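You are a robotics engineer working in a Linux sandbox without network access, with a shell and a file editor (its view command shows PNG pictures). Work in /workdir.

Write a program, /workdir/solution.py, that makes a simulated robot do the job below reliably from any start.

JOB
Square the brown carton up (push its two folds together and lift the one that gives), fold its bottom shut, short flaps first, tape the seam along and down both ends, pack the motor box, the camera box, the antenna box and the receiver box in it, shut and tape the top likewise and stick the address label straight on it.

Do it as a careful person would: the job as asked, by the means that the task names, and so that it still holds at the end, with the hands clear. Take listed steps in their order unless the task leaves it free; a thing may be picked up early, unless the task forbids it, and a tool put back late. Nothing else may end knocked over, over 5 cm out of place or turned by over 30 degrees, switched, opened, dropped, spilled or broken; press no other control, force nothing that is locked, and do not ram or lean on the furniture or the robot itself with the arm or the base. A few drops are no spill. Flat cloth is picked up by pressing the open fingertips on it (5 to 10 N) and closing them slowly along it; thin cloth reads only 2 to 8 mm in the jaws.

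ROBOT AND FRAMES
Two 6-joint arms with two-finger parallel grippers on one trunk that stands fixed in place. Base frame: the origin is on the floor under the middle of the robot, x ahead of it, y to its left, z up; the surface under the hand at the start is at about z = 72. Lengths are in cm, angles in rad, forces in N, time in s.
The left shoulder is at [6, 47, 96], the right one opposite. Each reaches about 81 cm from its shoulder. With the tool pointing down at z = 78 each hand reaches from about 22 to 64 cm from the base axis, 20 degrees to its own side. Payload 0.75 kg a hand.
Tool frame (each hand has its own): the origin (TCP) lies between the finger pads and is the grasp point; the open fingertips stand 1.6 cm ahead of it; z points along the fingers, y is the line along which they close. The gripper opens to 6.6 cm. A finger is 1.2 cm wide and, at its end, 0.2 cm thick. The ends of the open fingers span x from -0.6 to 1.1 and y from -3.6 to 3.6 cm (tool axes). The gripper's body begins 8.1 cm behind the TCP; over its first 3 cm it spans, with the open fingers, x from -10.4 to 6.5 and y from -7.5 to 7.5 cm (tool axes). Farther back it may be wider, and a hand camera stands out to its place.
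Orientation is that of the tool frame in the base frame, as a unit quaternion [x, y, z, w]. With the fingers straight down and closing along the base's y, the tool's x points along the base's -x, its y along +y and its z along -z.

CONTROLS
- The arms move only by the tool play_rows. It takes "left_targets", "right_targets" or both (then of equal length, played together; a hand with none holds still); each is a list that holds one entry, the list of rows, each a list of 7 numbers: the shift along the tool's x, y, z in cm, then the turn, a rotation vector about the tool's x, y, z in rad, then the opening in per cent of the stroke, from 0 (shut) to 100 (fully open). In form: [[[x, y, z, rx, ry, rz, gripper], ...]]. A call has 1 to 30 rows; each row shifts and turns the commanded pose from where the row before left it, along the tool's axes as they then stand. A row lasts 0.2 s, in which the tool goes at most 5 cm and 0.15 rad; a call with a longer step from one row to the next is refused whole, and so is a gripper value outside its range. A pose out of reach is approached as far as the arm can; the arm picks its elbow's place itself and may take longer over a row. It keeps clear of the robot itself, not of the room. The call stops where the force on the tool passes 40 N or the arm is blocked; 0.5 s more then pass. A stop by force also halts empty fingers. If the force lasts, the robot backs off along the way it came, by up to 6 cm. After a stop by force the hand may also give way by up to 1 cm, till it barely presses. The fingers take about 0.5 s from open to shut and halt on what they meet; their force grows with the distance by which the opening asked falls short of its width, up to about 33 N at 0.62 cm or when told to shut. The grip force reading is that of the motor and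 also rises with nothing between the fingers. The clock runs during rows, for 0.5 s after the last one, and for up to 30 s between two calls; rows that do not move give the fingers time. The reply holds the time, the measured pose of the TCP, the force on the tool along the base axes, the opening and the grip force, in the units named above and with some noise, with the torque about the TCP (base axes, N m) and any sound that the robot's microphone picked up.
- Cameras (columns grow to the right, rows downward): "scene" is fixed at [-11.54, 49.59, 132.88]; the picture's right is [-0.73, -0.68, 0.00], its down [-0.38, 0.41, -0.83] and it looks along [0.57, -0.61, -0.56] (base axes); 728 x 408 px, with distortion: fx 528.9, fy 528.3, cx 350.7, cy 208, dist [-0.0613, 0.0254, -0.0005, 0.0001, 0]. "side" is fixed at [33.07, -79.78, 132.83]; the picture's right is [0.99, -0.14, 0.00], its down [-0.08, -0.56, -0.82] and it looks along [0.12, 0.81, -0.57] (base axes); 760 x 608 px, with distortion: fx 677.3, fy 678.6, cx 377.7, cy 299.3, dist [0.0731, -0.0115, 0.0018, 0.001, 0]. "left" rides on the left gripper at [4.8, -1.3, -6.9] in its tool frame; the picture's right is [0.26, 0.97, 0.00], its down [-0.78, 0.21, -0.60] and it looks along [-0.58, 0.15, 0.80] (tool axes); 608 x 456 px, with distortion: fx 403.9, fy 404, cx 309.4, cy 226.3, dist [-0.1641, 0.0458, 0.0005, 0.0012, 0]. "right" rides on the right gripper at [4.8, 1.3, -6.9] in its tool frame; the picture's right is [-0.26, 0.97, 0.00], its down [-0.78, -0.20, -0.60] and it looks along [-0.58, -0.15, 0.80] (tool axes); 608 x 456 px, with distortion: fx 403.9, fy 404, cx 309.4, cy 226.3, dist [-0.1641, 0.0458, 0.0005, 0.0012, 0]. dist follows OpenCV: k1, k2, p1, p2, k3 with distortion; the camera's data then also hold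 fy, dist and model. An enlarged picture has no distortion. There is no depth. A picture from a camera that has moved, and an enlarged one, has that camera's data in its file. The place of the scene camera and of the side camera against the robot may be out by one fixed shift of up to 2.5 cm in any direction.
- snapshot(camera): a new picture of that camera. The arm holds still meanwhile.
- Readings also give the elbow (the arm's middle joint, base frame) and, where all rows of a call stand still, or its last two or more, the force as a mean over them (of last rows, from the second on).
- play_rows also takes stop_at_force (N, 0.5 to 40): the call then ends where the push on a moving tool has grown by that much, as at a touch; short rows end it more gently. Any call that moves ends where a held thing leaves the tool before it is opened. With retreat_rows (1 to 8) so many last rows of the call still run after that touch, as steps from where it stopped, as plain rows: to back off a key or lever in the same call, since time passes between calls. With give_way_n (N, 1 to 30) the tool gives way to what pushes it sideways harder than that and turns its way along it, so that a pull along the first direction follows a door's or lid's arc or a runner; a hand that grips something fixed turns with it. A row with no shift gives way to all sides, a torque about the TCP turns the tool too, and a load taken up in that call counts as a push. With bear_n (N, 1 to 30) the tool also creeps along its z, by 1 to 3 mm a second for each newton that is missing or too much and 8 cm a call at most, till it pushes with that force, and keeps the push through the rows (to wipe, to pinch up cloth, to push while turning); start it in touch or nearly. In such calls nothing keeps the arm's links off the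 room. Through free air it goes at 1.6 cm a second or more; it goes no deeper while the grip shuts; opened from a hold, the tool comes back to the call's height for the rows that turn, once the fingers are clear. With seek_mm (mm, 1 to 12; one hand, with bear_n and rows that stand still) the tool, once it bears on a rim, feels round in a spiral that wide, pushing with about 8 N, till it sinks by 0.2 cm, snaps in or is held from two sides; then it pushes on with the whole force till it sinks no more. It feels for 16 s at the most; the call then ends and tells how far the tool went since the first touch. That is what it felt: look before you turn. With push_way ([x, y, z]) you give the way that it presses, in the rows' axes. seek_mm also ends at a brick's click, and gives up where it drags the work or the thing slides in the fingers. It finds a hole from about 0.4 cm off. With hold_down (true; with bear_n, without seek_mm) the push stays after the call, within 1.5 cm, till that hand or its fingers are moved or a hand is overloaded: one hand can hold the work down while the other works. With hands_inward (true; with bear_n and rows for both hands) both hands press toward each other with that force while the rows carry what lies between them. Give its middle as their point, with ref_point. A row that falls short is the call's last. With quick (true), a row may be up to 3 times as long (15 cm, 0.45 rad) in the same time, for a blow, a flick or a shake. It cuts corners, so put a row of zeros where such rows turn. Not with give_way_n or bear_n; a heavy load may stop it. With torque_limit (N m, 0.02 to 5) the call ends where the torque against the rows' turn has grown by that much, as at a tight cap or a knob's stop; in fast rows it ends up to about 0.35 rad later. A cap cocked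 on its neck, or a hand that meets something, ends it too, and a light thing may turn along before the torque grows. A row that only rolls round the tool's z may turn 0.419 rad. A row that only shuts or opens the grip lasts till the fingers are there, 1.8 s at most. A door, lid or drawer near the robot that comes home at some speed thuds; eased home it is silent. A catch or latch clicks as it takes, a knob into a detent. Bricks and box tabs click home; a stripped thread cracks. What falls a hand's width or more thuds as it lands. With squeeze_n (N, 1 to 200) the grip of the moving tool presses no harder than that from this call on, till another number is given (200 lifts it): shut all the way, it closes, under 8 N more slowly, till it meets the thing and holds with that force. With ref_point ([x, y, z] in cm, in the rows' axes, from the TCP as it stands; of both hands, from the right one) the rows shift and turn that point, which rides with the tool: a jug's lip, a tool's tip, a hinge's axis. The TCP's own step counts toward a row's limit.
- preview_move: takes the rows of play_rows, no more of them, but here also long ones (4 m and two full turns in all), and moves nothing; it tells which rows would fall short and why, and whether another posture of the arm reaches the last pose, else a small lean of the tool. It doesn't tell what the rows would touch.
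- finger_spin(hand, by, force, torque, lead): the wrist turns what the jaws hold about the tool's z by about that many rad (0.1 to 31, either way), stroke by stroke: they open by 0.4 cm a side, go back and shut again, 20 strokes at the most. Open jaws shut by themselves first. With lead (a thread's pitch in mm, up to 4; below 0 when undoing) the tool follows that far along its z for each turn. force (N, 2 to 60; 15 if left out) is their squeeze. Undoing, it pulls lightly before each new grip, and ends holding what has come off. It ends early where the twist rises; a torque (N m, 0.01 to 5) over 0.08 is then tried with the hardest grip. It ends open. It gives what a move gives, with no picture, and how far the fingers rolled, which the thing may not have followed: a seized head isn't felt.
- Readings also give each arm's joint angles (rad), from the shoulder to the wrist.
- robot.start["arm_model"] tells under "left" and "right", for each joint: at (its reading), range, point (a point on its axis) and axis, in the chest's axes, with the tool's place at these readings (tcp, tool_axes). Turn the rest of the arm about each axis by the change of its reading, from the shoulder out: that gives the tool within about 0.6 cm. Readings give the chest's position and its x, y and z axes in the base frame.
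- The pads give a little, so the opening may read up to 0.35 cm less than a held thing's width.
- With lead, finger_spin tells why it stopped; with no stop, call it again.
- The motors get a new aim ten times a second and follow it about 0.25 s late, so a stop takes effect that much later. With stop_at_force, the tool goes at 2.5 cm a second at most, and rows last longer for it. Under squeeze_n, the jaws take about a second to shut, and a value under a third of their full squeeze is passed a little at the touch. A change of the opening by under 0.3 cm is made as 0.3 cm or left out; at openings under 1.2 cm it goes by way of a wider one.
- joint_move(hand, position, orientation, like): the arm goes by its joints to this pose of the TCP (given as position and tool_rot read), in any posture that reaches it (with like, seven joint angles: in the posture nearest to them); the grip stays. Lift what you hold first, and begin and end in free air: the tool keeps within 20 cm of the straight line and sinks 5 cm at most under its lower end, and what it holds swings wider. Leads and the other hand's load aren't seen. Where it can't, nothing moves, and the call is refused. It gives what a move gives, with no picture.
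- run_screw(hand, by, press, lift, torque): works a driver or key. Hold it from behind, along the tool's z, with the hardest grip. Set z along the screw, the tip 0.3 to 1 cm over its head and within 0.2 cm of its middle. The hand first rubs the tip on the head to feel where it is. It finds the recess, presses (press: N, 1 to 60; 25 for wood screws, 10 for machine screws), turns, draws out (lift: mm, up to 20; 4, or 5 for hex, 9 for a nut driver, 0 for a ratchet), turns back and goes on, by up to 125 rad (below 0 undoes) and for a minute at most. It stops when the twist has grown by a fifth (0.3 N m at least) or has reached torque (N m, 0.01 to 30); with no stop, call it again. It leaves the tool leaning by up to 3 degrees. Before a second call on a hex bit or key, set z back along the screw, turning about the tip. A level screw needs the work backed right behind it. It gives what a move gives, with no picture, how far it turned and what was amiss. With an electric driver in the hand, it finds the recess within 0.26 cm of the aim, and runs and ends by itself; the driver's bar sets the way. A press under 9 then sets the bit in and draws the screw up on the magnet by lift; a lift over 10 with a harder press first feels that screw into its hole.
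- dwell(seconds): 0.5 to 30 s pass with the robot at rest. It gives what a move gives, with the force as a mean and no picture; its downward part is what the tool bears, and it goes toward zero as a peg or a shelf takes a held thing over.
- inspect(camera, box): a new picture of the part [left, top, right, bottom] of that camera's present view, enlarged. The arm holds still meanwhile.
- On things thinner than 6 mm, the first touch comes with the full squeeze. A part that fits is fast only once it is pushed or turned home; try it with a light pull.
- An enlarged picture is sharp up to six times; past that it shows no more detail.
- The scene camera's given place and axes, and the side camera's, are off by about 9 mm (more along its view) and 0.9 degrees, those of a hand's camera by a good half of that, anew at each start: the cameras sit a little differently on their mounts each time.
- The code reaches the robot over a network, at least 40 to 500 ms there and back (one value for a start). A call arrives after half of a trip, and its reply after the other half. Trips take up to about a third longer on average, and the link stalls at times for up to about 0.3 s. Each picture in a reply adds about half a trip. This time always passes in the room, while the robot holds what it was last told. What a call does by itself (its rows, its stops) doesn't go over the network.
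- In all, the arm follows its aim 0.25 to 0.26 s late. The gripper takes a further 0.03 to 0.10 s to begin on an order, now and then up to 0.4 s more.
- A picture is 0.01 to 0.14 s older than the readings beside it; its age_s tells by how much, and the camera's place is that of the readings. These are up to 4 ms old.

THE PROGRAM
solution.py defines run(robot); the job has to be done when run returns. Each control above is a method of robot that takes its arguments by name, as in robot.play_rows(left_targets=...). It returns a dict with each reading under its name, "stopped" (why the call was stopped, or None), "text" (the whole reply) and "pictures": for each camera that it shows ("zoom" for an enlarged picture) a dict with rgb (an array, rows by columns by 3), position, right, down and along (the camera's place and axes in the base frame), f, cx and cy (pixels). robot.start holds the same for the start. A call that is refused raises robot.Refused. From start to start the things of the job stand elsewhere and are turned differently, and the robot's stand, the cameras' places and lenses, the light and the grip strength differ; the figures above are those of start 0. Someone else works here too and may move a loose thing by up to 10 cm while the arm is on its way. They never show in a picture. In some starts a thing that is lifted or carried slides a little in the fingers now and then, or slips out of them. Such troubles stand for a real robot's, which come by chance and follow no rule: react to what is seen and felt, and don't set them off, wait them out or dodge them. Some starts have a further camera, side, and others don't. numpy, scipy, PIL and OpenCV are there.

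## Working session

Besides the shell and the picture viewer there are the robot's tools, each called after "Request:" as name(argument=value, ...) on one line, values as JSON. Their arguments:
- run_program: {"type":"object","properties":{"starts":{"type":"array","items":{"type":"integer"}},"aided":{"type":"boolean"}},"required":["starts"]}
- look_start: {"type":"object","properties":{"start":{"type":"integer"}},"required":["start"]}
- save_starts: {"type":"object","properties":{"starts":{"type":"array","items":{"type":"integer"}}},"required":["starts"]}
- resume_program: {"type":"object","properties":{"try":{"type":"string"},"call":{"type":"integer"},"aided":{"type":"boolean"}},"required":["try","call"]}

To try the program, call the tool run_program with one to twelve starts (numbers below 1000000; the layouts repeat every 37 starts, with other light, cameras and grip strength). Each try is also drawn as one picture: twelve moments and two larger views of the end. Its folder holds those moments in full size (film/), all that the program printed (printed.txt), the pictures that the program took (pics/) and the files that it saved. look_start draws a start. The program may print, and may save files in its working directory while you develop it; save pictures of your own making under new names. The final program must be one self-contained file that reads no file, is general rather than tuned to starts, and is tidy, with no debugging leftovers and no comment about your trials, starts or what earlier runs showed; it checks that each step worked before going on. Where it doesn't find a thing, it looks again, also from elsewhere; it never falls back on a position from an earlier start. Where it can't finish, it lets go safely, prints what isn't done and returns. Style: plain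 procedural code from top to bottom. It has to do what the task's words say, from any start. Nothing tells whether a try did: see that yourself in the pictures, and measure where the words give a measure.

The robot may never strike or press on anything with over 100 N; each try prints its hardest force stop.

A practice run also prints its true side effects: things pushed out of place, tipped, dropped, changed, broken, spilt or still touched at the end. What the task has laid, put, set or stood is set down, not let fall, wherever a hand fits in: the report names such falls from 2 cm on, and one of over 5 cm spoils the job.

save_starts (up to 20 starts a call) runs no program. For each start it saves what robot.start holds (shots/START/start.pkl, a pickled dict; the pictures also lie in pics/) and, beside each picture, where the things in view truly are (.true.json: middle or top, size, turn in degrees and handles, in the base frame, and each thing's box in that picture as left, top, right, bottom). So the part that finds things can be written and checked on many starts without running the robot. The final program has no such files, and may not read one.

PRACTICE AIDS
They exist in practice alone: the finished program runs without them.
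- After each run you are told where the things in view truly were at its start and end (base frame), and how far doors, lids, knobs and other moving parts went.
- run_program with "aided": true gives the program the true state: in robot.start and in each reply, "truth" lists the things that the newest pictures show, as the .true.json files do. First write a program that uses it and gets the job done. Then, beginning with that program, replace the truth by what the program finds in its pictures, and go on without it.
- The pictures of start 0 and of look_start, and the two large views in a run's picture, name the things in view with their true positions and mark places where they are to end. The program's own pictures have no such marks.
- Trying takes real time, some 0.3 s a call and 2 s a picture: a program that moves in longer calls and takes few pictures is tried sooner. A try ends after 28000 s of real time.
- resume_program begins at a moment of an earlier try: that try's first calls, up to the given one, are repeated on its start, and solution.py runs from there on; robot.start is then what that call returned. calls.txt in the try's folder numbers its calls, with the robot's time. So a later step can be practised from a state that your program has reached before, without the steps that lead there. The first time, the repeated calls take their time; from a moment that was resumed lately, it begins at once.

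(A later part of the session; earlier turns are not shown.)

```bash
cd /workdir; cat src/7_turn.py src/8_flaps.py
```

```text
# ---------------------------------------------------------------- turning the carton

def choose_bench(height, farthest):
    """Pick the place on the table with the most room to roll the carton onto it, for hands that clamp it at a height.

    It lies no farther than so much from the left shoulder.
    """
    u, options = -Y, []
    swept = np.vstack([(15.5 * CIRCLE + Z * z) @ frame(u, Z).T + 17 * Z for z in (-11.6, -6, 0, 6, 11.6)] + [14 * CIRCLE + Z * z for z in (1, 7)])
    for foot in (vec(x, y, TABLE) for x in range(36, 42) for y in range(-17, -7) if np.hypot(x - 6, y - 47) < farthest):
        rooms = [clearance(hand, [clamp_pose(hand, foot + height * Z, u, roll, 13, back) for back in (0, 3)], 0, ("carton",))
                 for hand in HANDS for roll in (5, 80)]
        options.append((min(gap(foot + swept, ("table", "carton")), *rooms, 2.2) - 0.1 * abs(foot[0] - 39.5) - 0.05 * abs(foot[1] + 10), foot))
    JOB["bench"] = max(options, key=lambda option: option[0])[1]


def check_clamp():
    print('   span', norm(pose("left")[0] - pose("right")[0]))
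    if abs(norm(pose("left")[0] - pose("right")[0]) - LENGTH) > 1.6:
        raise Trouble("the hands do not hold the carton")


def roll_carton(hang, **changes):
    """Give the carton a quarter roll away from the robot and set it on the bench.

    The shut hands clamp its end walls at `hang` from its middle, as it is to end: just above its centre of weight.
    """
    carton = JOB["carton"]
    rolled = {**carton, **changes, **dict(x=JOB["bench"][0], y=JOB["bench"][1], yaw=-90, lying=not carton["lying"], shear=90)}
    start = carton_frame(carton)[0] + turn(Z, carton["yaw"] + 90) @ turn(Y, -90) @ hang
    end, shares, force = carton_frame(rolled)[0] + hang, np.linspace(0, 1, 9), 10 if rolled["under"] else 7

    def seam(k):
        return heading(carton["yaw"] - k * (carton["yaw"] + 90))

    def hold(hand, way, k, height=None, back=0.0):
        (roll, by, tilt), point = way, start + k * (end - start)
        point[2] = height or point[2]
        return clamp_pose(hand, point, seam(k), roll + k * by, tilt, back)

    def merit(hand, way):
        ends = [[hold(hand, way, k), hold(hand, way, k, back=3), hold(hand, way, k, point[2] + 5, 3)] for k, point in enumerate((start, end))]
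        rooms = [clearance(hand, poses, 0, ("carton",)) for poses in (*ends, [hold(hand, way, k, 89) for k in shares[::2]])]
        return min(*rooms, 1.8) - 0.003 * way[0] - 0.03 * (90 - way[1]) - 0.02 * way[2]

    def stage(k, height=None, back=0.0, pushing=0):
        return {hand: at(*hold(hand, ways[hand], k, height, back), 0, -SIDE[hand] * pushing * seam(k)) for hand in HANDS}

    options = list(itertools.product((0, 12, 25), (90, 78, 65, 50), (3, 8, 13)))
    ways = {hand: max(options, key=partial(merit, hand)) for hand in HANDS}
    print('   ways', ways, [merit(hand, ways[hand]) for hand in HANDS])
    if min(merit(hand, ways[hand]) for hand in HANDS) < -1.5:
        raise Trouble("the hands have no room to roll the carton")
    reach(stage(0, start[2] + 5, 3))
    move(stage(0, back=2.4))
    settle(*HANDS)
    move(stage(0), *[stage(0, pushing=force)] * 3, stage(0, start[2] + 1.5, pushing=force), speed=0.6)
    check_clamp()
    set_carton(**rolled)
    JOB["rolled"] = True
    move(*[stage(k, 89, pushing=force) for k in shares], stage(1, end[2] + 1.2, pushing=force), speed=1.5, swing=0.1)
    check_clamp()
    move(*[stage(1, pushing=force)] * 2, *[stage(1)] * 2, stage(1, back=2), speed=0.6)
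    move(stage(1, back=3), stage(1, end[2] + 5, 4))


def find_rolled_carton(views, radius):
    """Find the carton near the bench, lying or standing, whichever fits the pictures better."""
    fits = []
    for lying in (False, True):
        set_carton(x=JOB["bench"][0], y=JOB["bench"][1], yaw=-90, lying=lying, shear=90)
        fits += [JOB["carton"]] if find_carton((), views, radius) and abs(JOB["carton"]["yaw"] + 90) < 45 else []
    print('   lying', [(carton["lying"], carton["match"]) for carton in fits])
    set_carton(**max(fits, key=lambda carton: carton["match"], default={}))
    return bool(fits)


def stand_up():
    """Stand the carton on the bench with the flaps up that are to be folded next; one that is not yet taped is squared first."""
    for _ in range(4):
        if "rolled" in JOB:
            locate("carton", find_rolled_carton, HANDS, JOB["bench"] + 12 * Z, 42, -Y)
        if not JOB["carton"]["lying"]:
            return
        if JOB["carton"]["under"]:
            roll_carton(1.4 * Z)
        else:
            square_up()
            roll_carton(0.3 * Z)
    raise Trouble("the carton does not roll over")


def corner_hold(hand, point, twist, share, tilt, back, force):
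    """A hand astride an upright edge, a share of the way through a twist; it turns half as far as the carton, about the finger that pushes.

    A twist is the seam's way to the left at the start, the diagonal that is held (1 or -1) and the angle to turn by.
    """
    (start, skew, step), s = twist, SIDE[hand]
    way, yaw, spread = np.copysign(1, step), start + share * step, 6.2 - 0.028 * abs(share * step)
    bisector, inset = yaw + 45 * skew, 6.2 * sin(45 + way * (start + 45 * skew - 95) / 2) + 0.3 + 0.4 * share * (way != skew)
    finger = turn(Z, yaw) @ vec(LENGTH, skew * BREADTH, 0) / 2 - inset * heading(bisector + 45 * way)
    outward = heading((bisector + 95) / 2)
    tip = finger + way * spread / 2 * np.cross(Z, outward) + (0.5 + back) * heading(bisector)
    tool = frame(s * outward * cos(tilt) - Z * sin(tilt), s * np.cross(Z, outward))
    return at(point - s * tip, tool, spread, s * force * turn(Z, -np.clip(share * step, -12, 12)) @ unit(finger))


def twist_carton(twist, goal, force):
    """Turn the standing carton while sliding it to a place; returns whether the hands can reach to do so."""
    middle, shares = carton_frame(JOB["carton"])[0], np.linspace(0, 1, 12)

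    def hold(hand, tilts, k, back=0.0, force=0.0, rise=0.0):
        point = middle + (3 + rise) * Z + k * (goal - middle) * (1, 1, 0)
        return corner_hold(hand, point, twist, k, np.interp(k, (0, 1), tilts), back, force)

    def merit(hand, tilts):
        poses = [hold(hand, tilts, *place)[:2] for place in [(0, 3, 0, 5), (0, 2.5), *zip(shares), (1, 2.5), (1, 3, 0, 5)]]
        clear = clearance(hand, poses, 4.5, ("carton",))
        if clear < 0.5:
            return clear - 9
        return min(0.25, *[ease(hand, inverse(hand, *target)) for target in poses]) - 0.001 * abs(tilts[0] - tilts[1]) - 0.001 * tilts[0]

    def stage(*place):
        return {hand: hold(hand, tilts[hand], *place) for hand in HANDS}

    tilts = {hand: max(itertools.product((30, 40, 50, 60, 70), repeat=2), key=partial(merit, hand)) for hand in HANDS}
    print('   twist', np.round(twist), tilts, [round(merit(hand, tilts[hand]), 2) for hand in HANDS])
    if min(merit(hand, tilts[hand]) for hand in HANDS) < -10:
        return False
    reach(stage(0, 3, 0, 5))
    move(stage(0, 2.2))
    settle(*HANDS, within=0.3)
    move(stage(0), *[stage(0, 0, force)] * 2, speed=0.7)
    move(*[stage(k, 0, force) for k in shares], speed=1.4)
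    move(stage(1)); twlog('eased', twist[0] + twist[2])
    move(stage(1, 2.5), speed=1.4)
    move(stage(1, 3, 0, 5))
    set_carton(x=goal[0], y=goal[1], yaw=JOB["carton"]["yaw"] + twist[2])
    return True


def fetch_carton():
    """Draw a carton that stands out of reach of the two hands toward the bench, with one hand's fingertips on its folded flaps."""
    middle, u = carton_frame(JOB["carton"])[0], heading(JOB["carton"]["yaw"])
    toward = (JOB["bench"] - middle) * (1, 1, 0)
    start = middle + 5.5 * Z + np.copysign(3, toward @ np.cross(Z, u)) * np.cross(Z, u)
    hand = min(HANDS, key=lambda hand: norm(start - shoulder(hand)))
    if min(JOB["carton"]["near"], JOB["carton"]["far"]) < 39:
        raise Trouble("the carton stands out of reach")
    push_box(hand, frame(0.35 * unit((start - shoulder(hand)) * (1, 1, 0)) - Z, u), start, start + toward, 7)
    set_carton(x=JOB["bench"][0], y=JOB["bench"][1])


def bring_carton(by):
    """Bring the standing carton to the bench, turning it by as much of an angle as one hold allows.

    Between two holds it stands farther from the robot's deck, if there is room.
    """
    twists = []
    for skew, (least, most) in itertools.product((1, -1), ((48, 156), (54, 150), (70, 130))):
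        diagonal = 102 + wrap(JOB["carton"]["yaw"] + 34.6 * skew - 102, 180)
        if 36 < diagonal < 164:
            twists.append((diagonal - 34.6 * skew, skew, np.clip(by, least - diagonal, most - diagonal)))
    for twist in sorted(set(twists), key=lambda twist: abs(by - twist[2])):
        places = np.linspace(vec(39.5, -10, TABLE), JOB["bench"], 6) if abs(by - twist[2]) > 7 else []
        goal = next((place for place in places if gap(place + 14 * CIRCLE + 4 * Z, ("table", "carton")) > 1.5), JOB["bench"])
        if twist_carton(twist, goal, 9 if JOB["carton"]["under"] else 5):
            return
    fetch_carton()


def centre_carton(*free):
    """Look at the standing carton, and bring it to the bench with u to the right if it is not there; returns its middle and u."""
    for _ in range(7):
        middle, u = locate_carton(*free)
        off = wrap(-90 - JOB["carton"]["yaw"] - 30) + 30
        if abs(off) < 7 and norm((middle - JOB["bench"])[:2]) < 1.8:
            return middle, u
        bring_carton(off)
    raise Trouble("the carton does not turn into place")


def swap_ends():
    """Name the carton's ends the other way round, so that centring it turns it half round."""
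    carton = JOB["carton"]
    set_carton(yaw=carton["yaw"] - 180, **{flap: carton[other] for flap, other in zip(FLAPS, FLAPS[2:] + FLAPS[:2])})


def turn_over():
    """Turn the carton from its taped bottom up to its open top up."""
    if not JOB["carton"]["under"]:
        centre_carton()
        choose_bench(6.7, 73)
        roll_carton(vec(-1.1, 0, 0.3), **{**UNFOLDED, "under": 90})
    stand_up()
# ---------------------------------------------------------------- the flaps

def flap_axes(outward, angle):
    """The way along a flap from its hinge and the normal of its outer face."""
    return Z * cos(angle) - outward * sin(angle), outward * cos(angle) + Z * sin(angle)


def spring(stiffness, angle, lever):
    """The force with which a flap that is folded for the first time pushes back."""
    return stiffness * np.radians(0.425 * abs(angle) + 5.4) / lever


def short_flap_stage(middle, u, angle, off=0.0, rise=0.0):
    """Each hand's inner finger on a short flap; past the level, the outer finger closes on the wall and pinches the fold."""
    v, stage = np.cross(Z, u), {}
    opening = OPEN if angle <= 90 else np.clip(4.8 * sin(angle) - 0.3 * cos(angle) + np.interp(angle, (100, 125), (1.6, 0.3)), 1.2, OPEN)
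    force = spring(50, angle, 4.8) if angle > -5 and not off else 0
    for hand in HANDS:
        along, normal = flap_axes(SIDE[hand] * u, angle)
        tip = middle + SIDE[hand] * (11.2 + opening / 2) * u + 3.5 * v + (5.25 + rise) * Z + 4.8 * along + (0.3 + off) * normal
        stage[hand] = at(tip, frame(v * sin(25) - Z * cos(25), -u), opening, -force * (normal if angle < 90 else Z * sin(angle)))
    return stage


def fold_short_flaps(middle, u):
    """Fold both short flaps right in, so that they spring back to about level."""
    stage = partial(short_flap_stage, middle, u)
    reach(stage(-20, 2, 2))
    move(stage(-20, 1))
    settle(*HANDS)
    move(*[stage(angle) for angle in range(-17, 169, 5)], *[{hand: at(*target[:2], 0, NONE) for hand, target in stage(175).items()}] * 4)
    move(*[{hand: at(opening=4.6, push=NONE) for hand in HANDS}] * 3)
    move(stage(100, 1), stage(60, 3), stage(60, 3, 3), speed=1.5)
    set_carton(left=95, right=95)


def long_flap_target(hand, top, u, way, angle, opening, moment=0.0, off=0.0, rise=0.0):
    """A hand that comes down along the seam and bends its long flap inward (way 1) or outward (-1) with a fingertip.

    Open, it stands astride the flap. The two hands push in one line, so that the carton neither slides nor twists.
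    """
    outward, inward = SIDE[hand] * np.cross(Z, u), -SIDE[hand] * u
    along, normal = flap_axes(way * outward, way * angle)
    tip = 7.65 * outward + 5.4 * along
    if way * angle < 0:
        tip, normal = 7.65 * outward + LONG_FLAP * along - 2.2 * Z, way * outward
    tip += (0.4 + off) * normal - way * opening / 2 * outward + (0.4 - np.interp(angle, (20, 60), (0, 1)) * (opening > 0)) * inward + rise * Z
    return at(top + tip, frame((0.8 + 0.15 * way) * inward - Z, outward), opening, -moment / 5.4 * normal)


def bend_long_flaps(top, u, end, astride=True):
    """Bend both long flaps at once to an angle; they spring back about half way."""
    way, starts = np.sign(end), vec(JOB["carton"]["near"], JOB["carton"]["far"])

    def stage(share, moment=0.0, off=0.0, rise=0.0):
        angles = starts + share * (end - starts)
        openings = np.interp(way * angles, (5, 35), (4.6, 2.5)) * astride
        return {hand: long_flap_target(hand, top, u, way, angle, opening, moment, off, rise) for hand, angle, opening in zip(HANDS, angles, openings)}

    reach(stage(0, 0, 1.7, 6))
    move(stage(0, 0, 1.7), speed=1.5)
    settle(*HANDS, within=0.3)
    move(*[stage(share, np.interp(share, (0, 0.3, 0.9, 1), (0, 25, 33, 33 if astride else 48))) for share in np.linspace(0, 1, 24)], speed=1)
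    move(stage(0.9), stage(0.55, 0, 0.5), stage(0.5, 0, 0.8, 6), speed=1.2)
    set_carton(near=0.55 * end, far=0.55 * end)


def lift_off(hand, by):
    tip = aim(hand)[0]
    move({hand: at(tip + 0.5 * Z, push=NONE)}, {hand: at(tip + by)}, speed=2)


def fold_flaps():
    """Fold the short flaps and then the long ones, till the pictures show all four folded."""
    for _ in range(6):
        middle, u = centre_carton(*FLAPS)
        near, right, far, left = (JOB["carton"][flap] for flap in FLAPS)
        if min(near, far) > 39:
            return
        if min(left, right) < 60 and max(near, far) < 20:
            fold_short_flaps(middle, u)
        elif min(near, far) < 18:
            bend_long_flaps(middle + 5.5 * Z, u, 60)
        else:
            bend_long_flaps(middle + 5.5 * Z, u, 90, astride=False)
    raise Trouble("the flaps do not stay folded")


def hold_flaps(top, u):
    """Press both long flaps down near the left end, with one of the left hand's fingers on each."""
    tool, point = frame(u - Z, -np.cross(Z, u)), top - 8 * u
    reach({"left": at(point + 9 * Z, tool, OPEN)})
    go("left", point + 5 * Z)
    settle("left")
    move({"left": at(point + 3 * Z, push=-3 * Z)}, *[{"left": at(point + 0.2 * Z, opening=5, push=-16 * Z)}] * 2, speed=0.7)
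    set_carton(near=90, far=90)
    if not -1.3 < (pose("left")[0] - top)[2] < 1.2:
        raise Trouble("the long flaps do not lie flat")
```

```bash
cd /workdir; cat src/9_tape.py src/9a_pack.py src/9c_job.py
```

```text
# ---------------------------------------------------------------- taping

GRASP, NOSE, ROLLER = vec(-7.7, -1.6, -1.0), vec(15.4, -1.6, -2.4), vec(14.4, -5.05, 0)
HANDLE = np.vstack([point + 0.5 * (CIRCLE * cos(slope) + Z * sin(slope)) for slope in (-90, -45, 0, 45, 90)
                    for point in corners(block((-8.55, -1.6, 0), np.eye(3), (11.6, 1.1, 2.4)))]
                   + [corners(block((-2.2, -1.6, 0), np.eye(3), (0.5, 3.2, 4)))])


def locate_gun():
    middle, seen = JOB["gun"][0], []

    def find(views, radius):
        seen.extend(views)
        return find_gun(seen, middle, 1.2 * radius)

    locate("tape gun", find, ["right"], middle, 36)
    return seen


def gun_arc(place, angle=0, tilt=0, slide=0):
    """The hand on the handle, with the fingers tilted toward the gun's nose, while the gun stands on that at an angle.

    While it is still low, a gun that lies far away slides to where the arm can stand it upright.
    """
    origin, yaw, up = place
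    axes = turn(Z, yaw)
    nose = origin + axes @ (NOSE * (1, up, 1))
    outward = (nose - shoulder("right")) * (1, 1, 0)
    nose = nose - (heading(yaw) if heading(yaw) @ unit(outward) > 0.5 else unit(outward)) * min(angle / 28, 1) * max(0, norm(outward) - 53)
    return nose + axes @ turn(Y, angle) @ (GRASP - slide * X - NOSE), axes @ turn(Y, -tilt) @ frame(-Z, up * Y)


def hung_gun(swivel, slide, depth):
    """The gun's origin and axes in the tool's axes; at a swivel of 0 it is in line with the fingers."""
    axes = turn(Y, swivel) @ np.column_stack([Z, Y, -X])
    return depth * X - axes @ (GRASP - slide * X), axes


def note_gun(*hung):
    origin, axes = hung_gun(*hung)
    load = np.vstack([middle + skin(-half, half, 2) @ axes.T for middle, _, half in gun_parts(origin, axes)])
    ARM["right"].update(load=load, holds=("gun",), point=origin + axes @ ROLLER)
    JOB["hung"] = hung


def take_gun():
    """Take the gun by its handle and lift it in a light grip, so that it swivels till it hangs from the fingers."""
    views = locate_gun()
    tip, tool = gun_arc(JOB["gun"])
    if clearance("right", [(tip + rise * Z, tool) for rise in (0, 3, 7)], 4.5, ("gun",)) < -1:
        raise Trouble("the right hand cannot get at the tape gun")
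    reach({"right": at(tip + 7 * Z, tool, 4.5)})
    close = picture("right")
    place, _ = fit_gun(views + [close], *JOB["gun"])
    total, count = agreement([close], gun_layers(*gun_frame(*place))[:1])
    print('   close %.2f %d' % (total / (count + 1), count), place[0] - JOB["gun"][0], place[1] - JOB["gun"][1])
    if total < 0 or norm(place[0] - JOB["gun"][0]) > 2:
        raise Trouble("the tape gun is no longer where it was")
    set_gun(place)
    tip, tool = gun_arc(JOB["gun"])
    go("right", tip + 3.5 * Z, tool)
    settle("right")
    go("right", tip, speed=1.2)
    squeeze("right", 8)
    check_gun()
    note_gun(1, 0.5, 1.1)
    WORLD.pop("gun", None)
    move(*[{"right": at(*gun_arc(JOB["gun"], angle, angle / 7))} for angle in range(10, 91, 10)], speed=1.5)
    shift("right", 0.8 * Z)
    squeeze("right", 200)
    shift("right", 4 * Z - 3 * heading(JOB["gun"][1]), speed=1.5)
    check_gun()


def measure_gun():
    """See by the outline of its handle how the gun hangs between the fingers."""
    check_gun()
    view, (tip, tool) = picture("right"), pose("right")
    view["hidden"][:] = False
    red = (tint(view, "red") > 0.3) & (np.linalg.norm((shade(view) - ARM["right"]["white"])[..., :2], axis=-1) > 0.4)
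    count, patches, stats, _ = cv2.connectedComponentsWithStats(cv2.erode(red.astype(np.uint8), None))
    if count < 2:
        raise Trouble("the tape gun's handle is not to be seen")
    patch = cv2.dilate((patches == 1 + stats[1:, cv2.CC_STAT_AREA].argmax()).astype(np.uint8), None)
    view["handle"] = cv2.fillConvexPoly(np.full(red.shape, -1, np.float32), cv2.convexHull(cv2.findNonZero(patch)), 1)

    def model(swivel, slide, depth, aside):
        origin, axes = hung_gun(swivel, slide, depth)
        return [("handle", [tip + (origin + aside * Y + HANDLE @ axes.T) @ tool.T])]

    (swivel, slide, depth, _), quality = fit([view], model, (*JOB["hung"], 0), (2, 0.4, 0.3, 0.2))
    print('   hung', vec(swivel, slide, depth, quality))
    if quality < 0.7 or not -11 < swivel < 14:
        raise Trouble("the tape gun does not hang as it should")
    note_gun(swivel, slide + 0.6, depth)


def check_gun():
    if not 1.5 < width("right") < 3:
        raise Trouble("the right hand does not hold the tape gun")


def lay_gun_down():
    """Stand the gun on its nose where it came from and lower its handle."""
    home, (swivel, slide, _) = JOB["gun home"], JOB["hung"]
    arc = [gun_arc(home, 58 * share, (32 + swivel) * share, slide) for share in np.linspace(1, 0, 7)]
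    reach({"right": at(arc[0][0] + 6 * Z, arc[0][1])})
    move(*[{"right": at(*target)} for target in arc], speed=1.3)
    release("right", 4.5)
    shift("right", 8 * Z)
    set_gun(home)


def put_gun_back():
    """Lay the gun down; where it has slipped from the hand, pick it up first."""
    if not ARM["right"]["holds"] and JOB["gun"] is not JOB["gun home"]:
        take_gun()
    if ARM["right"]["holds"]:
        lay_gun_down()


def roller_pose(point, u, lean):
    """The right hand's pose that puts the middle of the roller at a point, with the gun leaning along u."""
    axes = turn(np.cross(Z, u), lean) @ np.column_stack([-Z, -u, np.cross(Z, u)])
    tool = axes @ hung_gun(*JOB["hung"])[1].T
    return point - tool @ ARM["right"]["point"], tool


def run_tape(top, u):
    """Roll tape from the middle of the seam over the right end, down it and up again to press it on, and cut it off."""
    def roller(along, rise, lean, push=NONE):
        across = np.interp(rise, (-1.8, 0.6), (-0.7, 0)) * np.cross(Z, u)
        return {"right": at(*roller_pose(top + along * u + across + rise * Z, u, lean), push=push)}

    reach(roller(24, 5, 10))
    measure_gun()
    move(roller(6, 5, 25), roller(-2, 3, 25))
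    settle("right")
    move(*[roller(-2, 0.6, 25, -4 * Z)] * 2, speed=0.5); see('down')
    (tip, tool), (swivel, slide, depth) = pose("right"), JOB["hung"]
    note_gun(swivel, slide + ((tip + tool @ ARM["right"]["point"] - top)[2] - 1.2) / cos(25), depth)
    move(roller(-2, 1.2, 25, -7 * Z))
    move(roller(9, 1.2, 33, -7 * Z), speed=0.8); see('edge')
    move(roller(10.8, 1, 42, -6 * Z), roller(11, 0.6, 62, -4 * Z), speed=0.8, swing=0.06); see('leant')
    move(roller(13.6, 0, 62, -2 * Z), roller(13.2, -1.8, 62), speed=0.8); see('over')
    move(roller(12.5, -2.8, 62, -3 * u), {**roller(11.5, -2.8, 62, -7 * u), "left": at(push=3 * u - 20 * Z)}, speed=0.4); see('w2')
    move(roller(11.5, -5, 62, -7 * u), speed=0.4); see('tab')
    move(roller(11.5, 0.1, 62, -7 * u), speed=0.4); see('up')
    move({**roller(12, -5.6, 62, -4 * u), "left": at(push=-16 * Z)}, speed=0.6); see('again')
    move(*[roller(12.5 + out, -5.6, lean, -3 * u) for out, lean in ((0, 62), (0, 50), (0.05, 40), (0.5, 30))], speed=1.2, swing=0.06)
    move(roller(22, -5.6, 30), speed=0.8); see('off')
    move(roller(22, 3, 20))


def shows_tape(top, u, view):
    """Whether the right half of the seam and the end below it differ in colour from the card on both sides."""
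    v, colours = np.cross(Z, u), shade(view)[..., :2]
    colours[view["hidden"][::2, ::2]] = np.nan
    for middle, way in [(top + along * u, u) for along in (0, 5, 9)] + [(top + LENGTH / 2 * u - down * Z, 0.5 * Z) for down in (1.6, 3.4)]:
        patch = middle + np.stack(np.meshgrid(*[np.linspace(-1, 1, 7)] * 2), -1) @ (way, v)
        pixels = [(project(view, patch + across * v) / 2).astype(np.float32) for across in (0, -5.3, 5.3)]
        strip, *sides = (np.median(cv2.remap(colours, where, None, cv2.INTER_NEAREST, borderValue=(np.nan,) * 2), axis=(0, 1)) for where in pixels)
        contrasts = [norm(strip - side) for side in sides if np.isfinite(strip - side).all()]
        print('   contrast', np.round(contrasts, 2))
        if min(contrasts, default=0) < 0.045:
            return False
    return (view["eye"] - top) @ u > LENGTH / 2 + 6


def tape_half():
    """Tape the right half of the seam and down the right end."""
    if "gun" not in WORLD:
        locate_gun()
    middle, u = centre_carton(*FLAPS)
    top = middle + 5.5 * Z
    hold_flaps(top, u)
    take_gun()
    run_tape(top, u)
    lift_off("left", 5 * Z)
    attempt(put_gun_back)
    locate("tape", lambda views, _: shows_tape(top, u, views[0]), ["right"], top + 6 * u, 34, u)


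# ---------------------------------------------------------------- packing

PACKING = {"motor box": (2.9, -3.5), "camera box": (3.0, 3.4), "antenna box": (-5.6, -3.4), "receiver box": (-4.9, 2.6)}
FLOOR = TABLE + 0.8


def sinks(tip, within):
    """Lower the right hand to a point; returns whether it came down that far."""
    go("right", tip, speed=0.7)
    return (pose("right")[0] - tip)[2] < within


def pack_box(name):
    """Set a box down in its corner of the carton; the hand leans toward the middle, where there is room for it."""
    middle, u = centre_carton(*FLAPS)
    if max(JOB["carton"]["near"], JOB["carton"]["far"]) > -18:
        bend_long_flaps(middle + 5.5 * Z, u, -72)
        middle, u = centre_carton(*FLAPS)
    (along, across), size, v = PACKING[name], vec(*BOXES[name][1]), np.cross(Z, u)
    views = locate_box(name, ["right"])
    grasps = [(Z * max(size[2] - 1.8, 0.9) - (abs(along) - np.clip(abs(along), 2.5, 3.3)) * end * X, frame(-Z, -end * Y)) for end in (1, -1)]
    opening = min(size[1] + 2.2, OPEN)

    def merit(grasp):
        poses = [above(*box_pose(JOB[name], *grasp), rise) for rise in (0, 6)]
        clear = min(clearance("right", poses, opening, (name, "deck")), 1)
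        return clear if clear < 0 else clear + min(ease("right", inverse("right", *poses[0])), 0.5) - 0.1 * poses[0][1][0, 0]

    tip, tool = max(grasps, key=merit)
    take_box(name, views, "right", tip, tool, opening)
    axes = turn(u, 12.5 * np.sign(across)) @ turn(Z, bearing(along * tool[0, 0] * u))
    foot = vec(*middle[:2], FLOOR + 0.11 * size[1]) + along * u + across * v
    tip, tool = foot + axes @ tip, axes @ tool
    reach({"right": at(tip + 21 * Z, tool)})
    go("right", tip + 12 * Z)
    settle("right")
    for nudge in (0, 0.9, -1.8):
        tip, foot = (point + nudge * np.sign(along) * u for point in (tip, foot))
        go("right", tip + 5 * Z, speed=1.5)
        if sinks(tip + 2.2 * Z, 0.7) and sinks(tip - 0.2 * Z, 1.2):
            break
        go("right", tip + 5 * Z, speed=1.5)
    else:
        go("right", tip + 21 * Z, speed=2)
        raise Trouble(f"something is in the way of the {name}")
    check_hold("right", name)
    release("right", size[1] + 1)
    JOB[name] = foot, bearing(u)
    go("right", tip + 8 * Z, speed=2)
    total, count = agreement([picture("right")], [(BOXES[name][0], [corners(block(foot + size[2] / 2 * Z, turn(Z, bearing(u)), size))])])
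    go("right", tip + 19 * Z)
    print('   in carton', total / (count + 1), count)
    if total <= -0.6 * count:
        raise Trouble(f"the {name} is not to be seen in the carton")


# ---------------------------------------------------------------- the job

def back_off(hand):
    """Take a hand a little way out of where it is, by the first straight move that is in reach."""
    tip, tool = aim(hand)
    for way in (unit(Z - tool[:, 2]), Z, -tool[:, 2], unit(shoulder(hand) + 20 * Z - tip)):
        if straight(hand, ARM[hand]["q"], [(tip, tool, 0, NONE), (tip + 10 * way, tool, 0, NONE)], [6]):
            return go(hand, tip + 10 * way, speed=1.5)


def note_loss(hand):
    """Where a thing has left a hand, expect it below that hand."""
    name, (tip, tool) = ARM[hand]["holds"][0], pose(hand)
    x, y, _ = tip + tool @ ARM[hand]["load"].mean(0)
    JOB[name] = vec(x, y, DECK if x < DECK_FRONT else TABLE), 0
    ARM[hand].update(load=None, holds=None, point=NONE)


def let_go():
    """Take the pressure off, back both hands away and put down what they hold."""
    for hand in HANDS:
        if ARM[hand]["holds"] and width(hand) < 1.5:
            note_loss(hand)
    loose = {hand: at(opening=min(width(hand) + 2, OPEN) if ARM[hand]["load"] is None else None, push=NONE) for hand in HANDS}
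    move(loose, loose, loose)
    for hand in HANDS:
        back_off(hand)
    for hand in HANDS:
        if ARM[hand]["holds"] == ("gun",):
            lay_gun_down()
        elif ARM[hand]["holds"]:
            put_on_deck(hand)


def attempt(step, *args):
    """Do a step; where it goes wrong, get the hands clear and begin it again."""
    for tries_left in (3, 2, 1, 0):
        try:
            return step(*args)
        except (Trouble, LINK["robot"].Refused) as trouble:
            print(f"{step.__name__.replace('_', ' ')}: {trouble}")
            if step is not let_go:
                attempt(let_go)
            if not tries_left:
                raise Trouble(trouble) from None


def make_room():
    attempt(look_round)
    JOB["gun home"] = JOB["gun"]
    while any(JOB[name][0][2] == TABLE for name in BOXES):
        attempt(park_box)


def put_carton_up():
    attempt(open_up)
    choose_bench(12.9, 67.3)
    attempt(stand_up)


def tape_seam():
    attempt(tape_half)
    swap_ends()
    attempt(tape_half)


def pack_boxes():
    attempt(turn_over)
    for name in PACKING:
        attempt(pack_box, name)


def run(robot):
    connect(robot)
    shut = partial(attempt, fold_flaps)
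    steps = [("finding the things", make_room), ("squaring the carton up", put_carton_up), ("folding its bottom shut", shut),
             ("taping the bottom", tape_seam), ("packing the boxes", pack_boxes), ("shutting the top", shut),
             ("taping the top", tape_seam), ("sticking the label on", partial(attempt, stick_label))]
    try:
        while steps:
            steps[0][1]()
            del steps[0]
        attempt(travel, {hand: (REST, OPEN) for hand in HANDS})
    except Trouble as trouble:
        print(f"Stopped, because {trouble}. Not done: {', '.join(name for name, _ in steps) or 'going to rest'}.")
```

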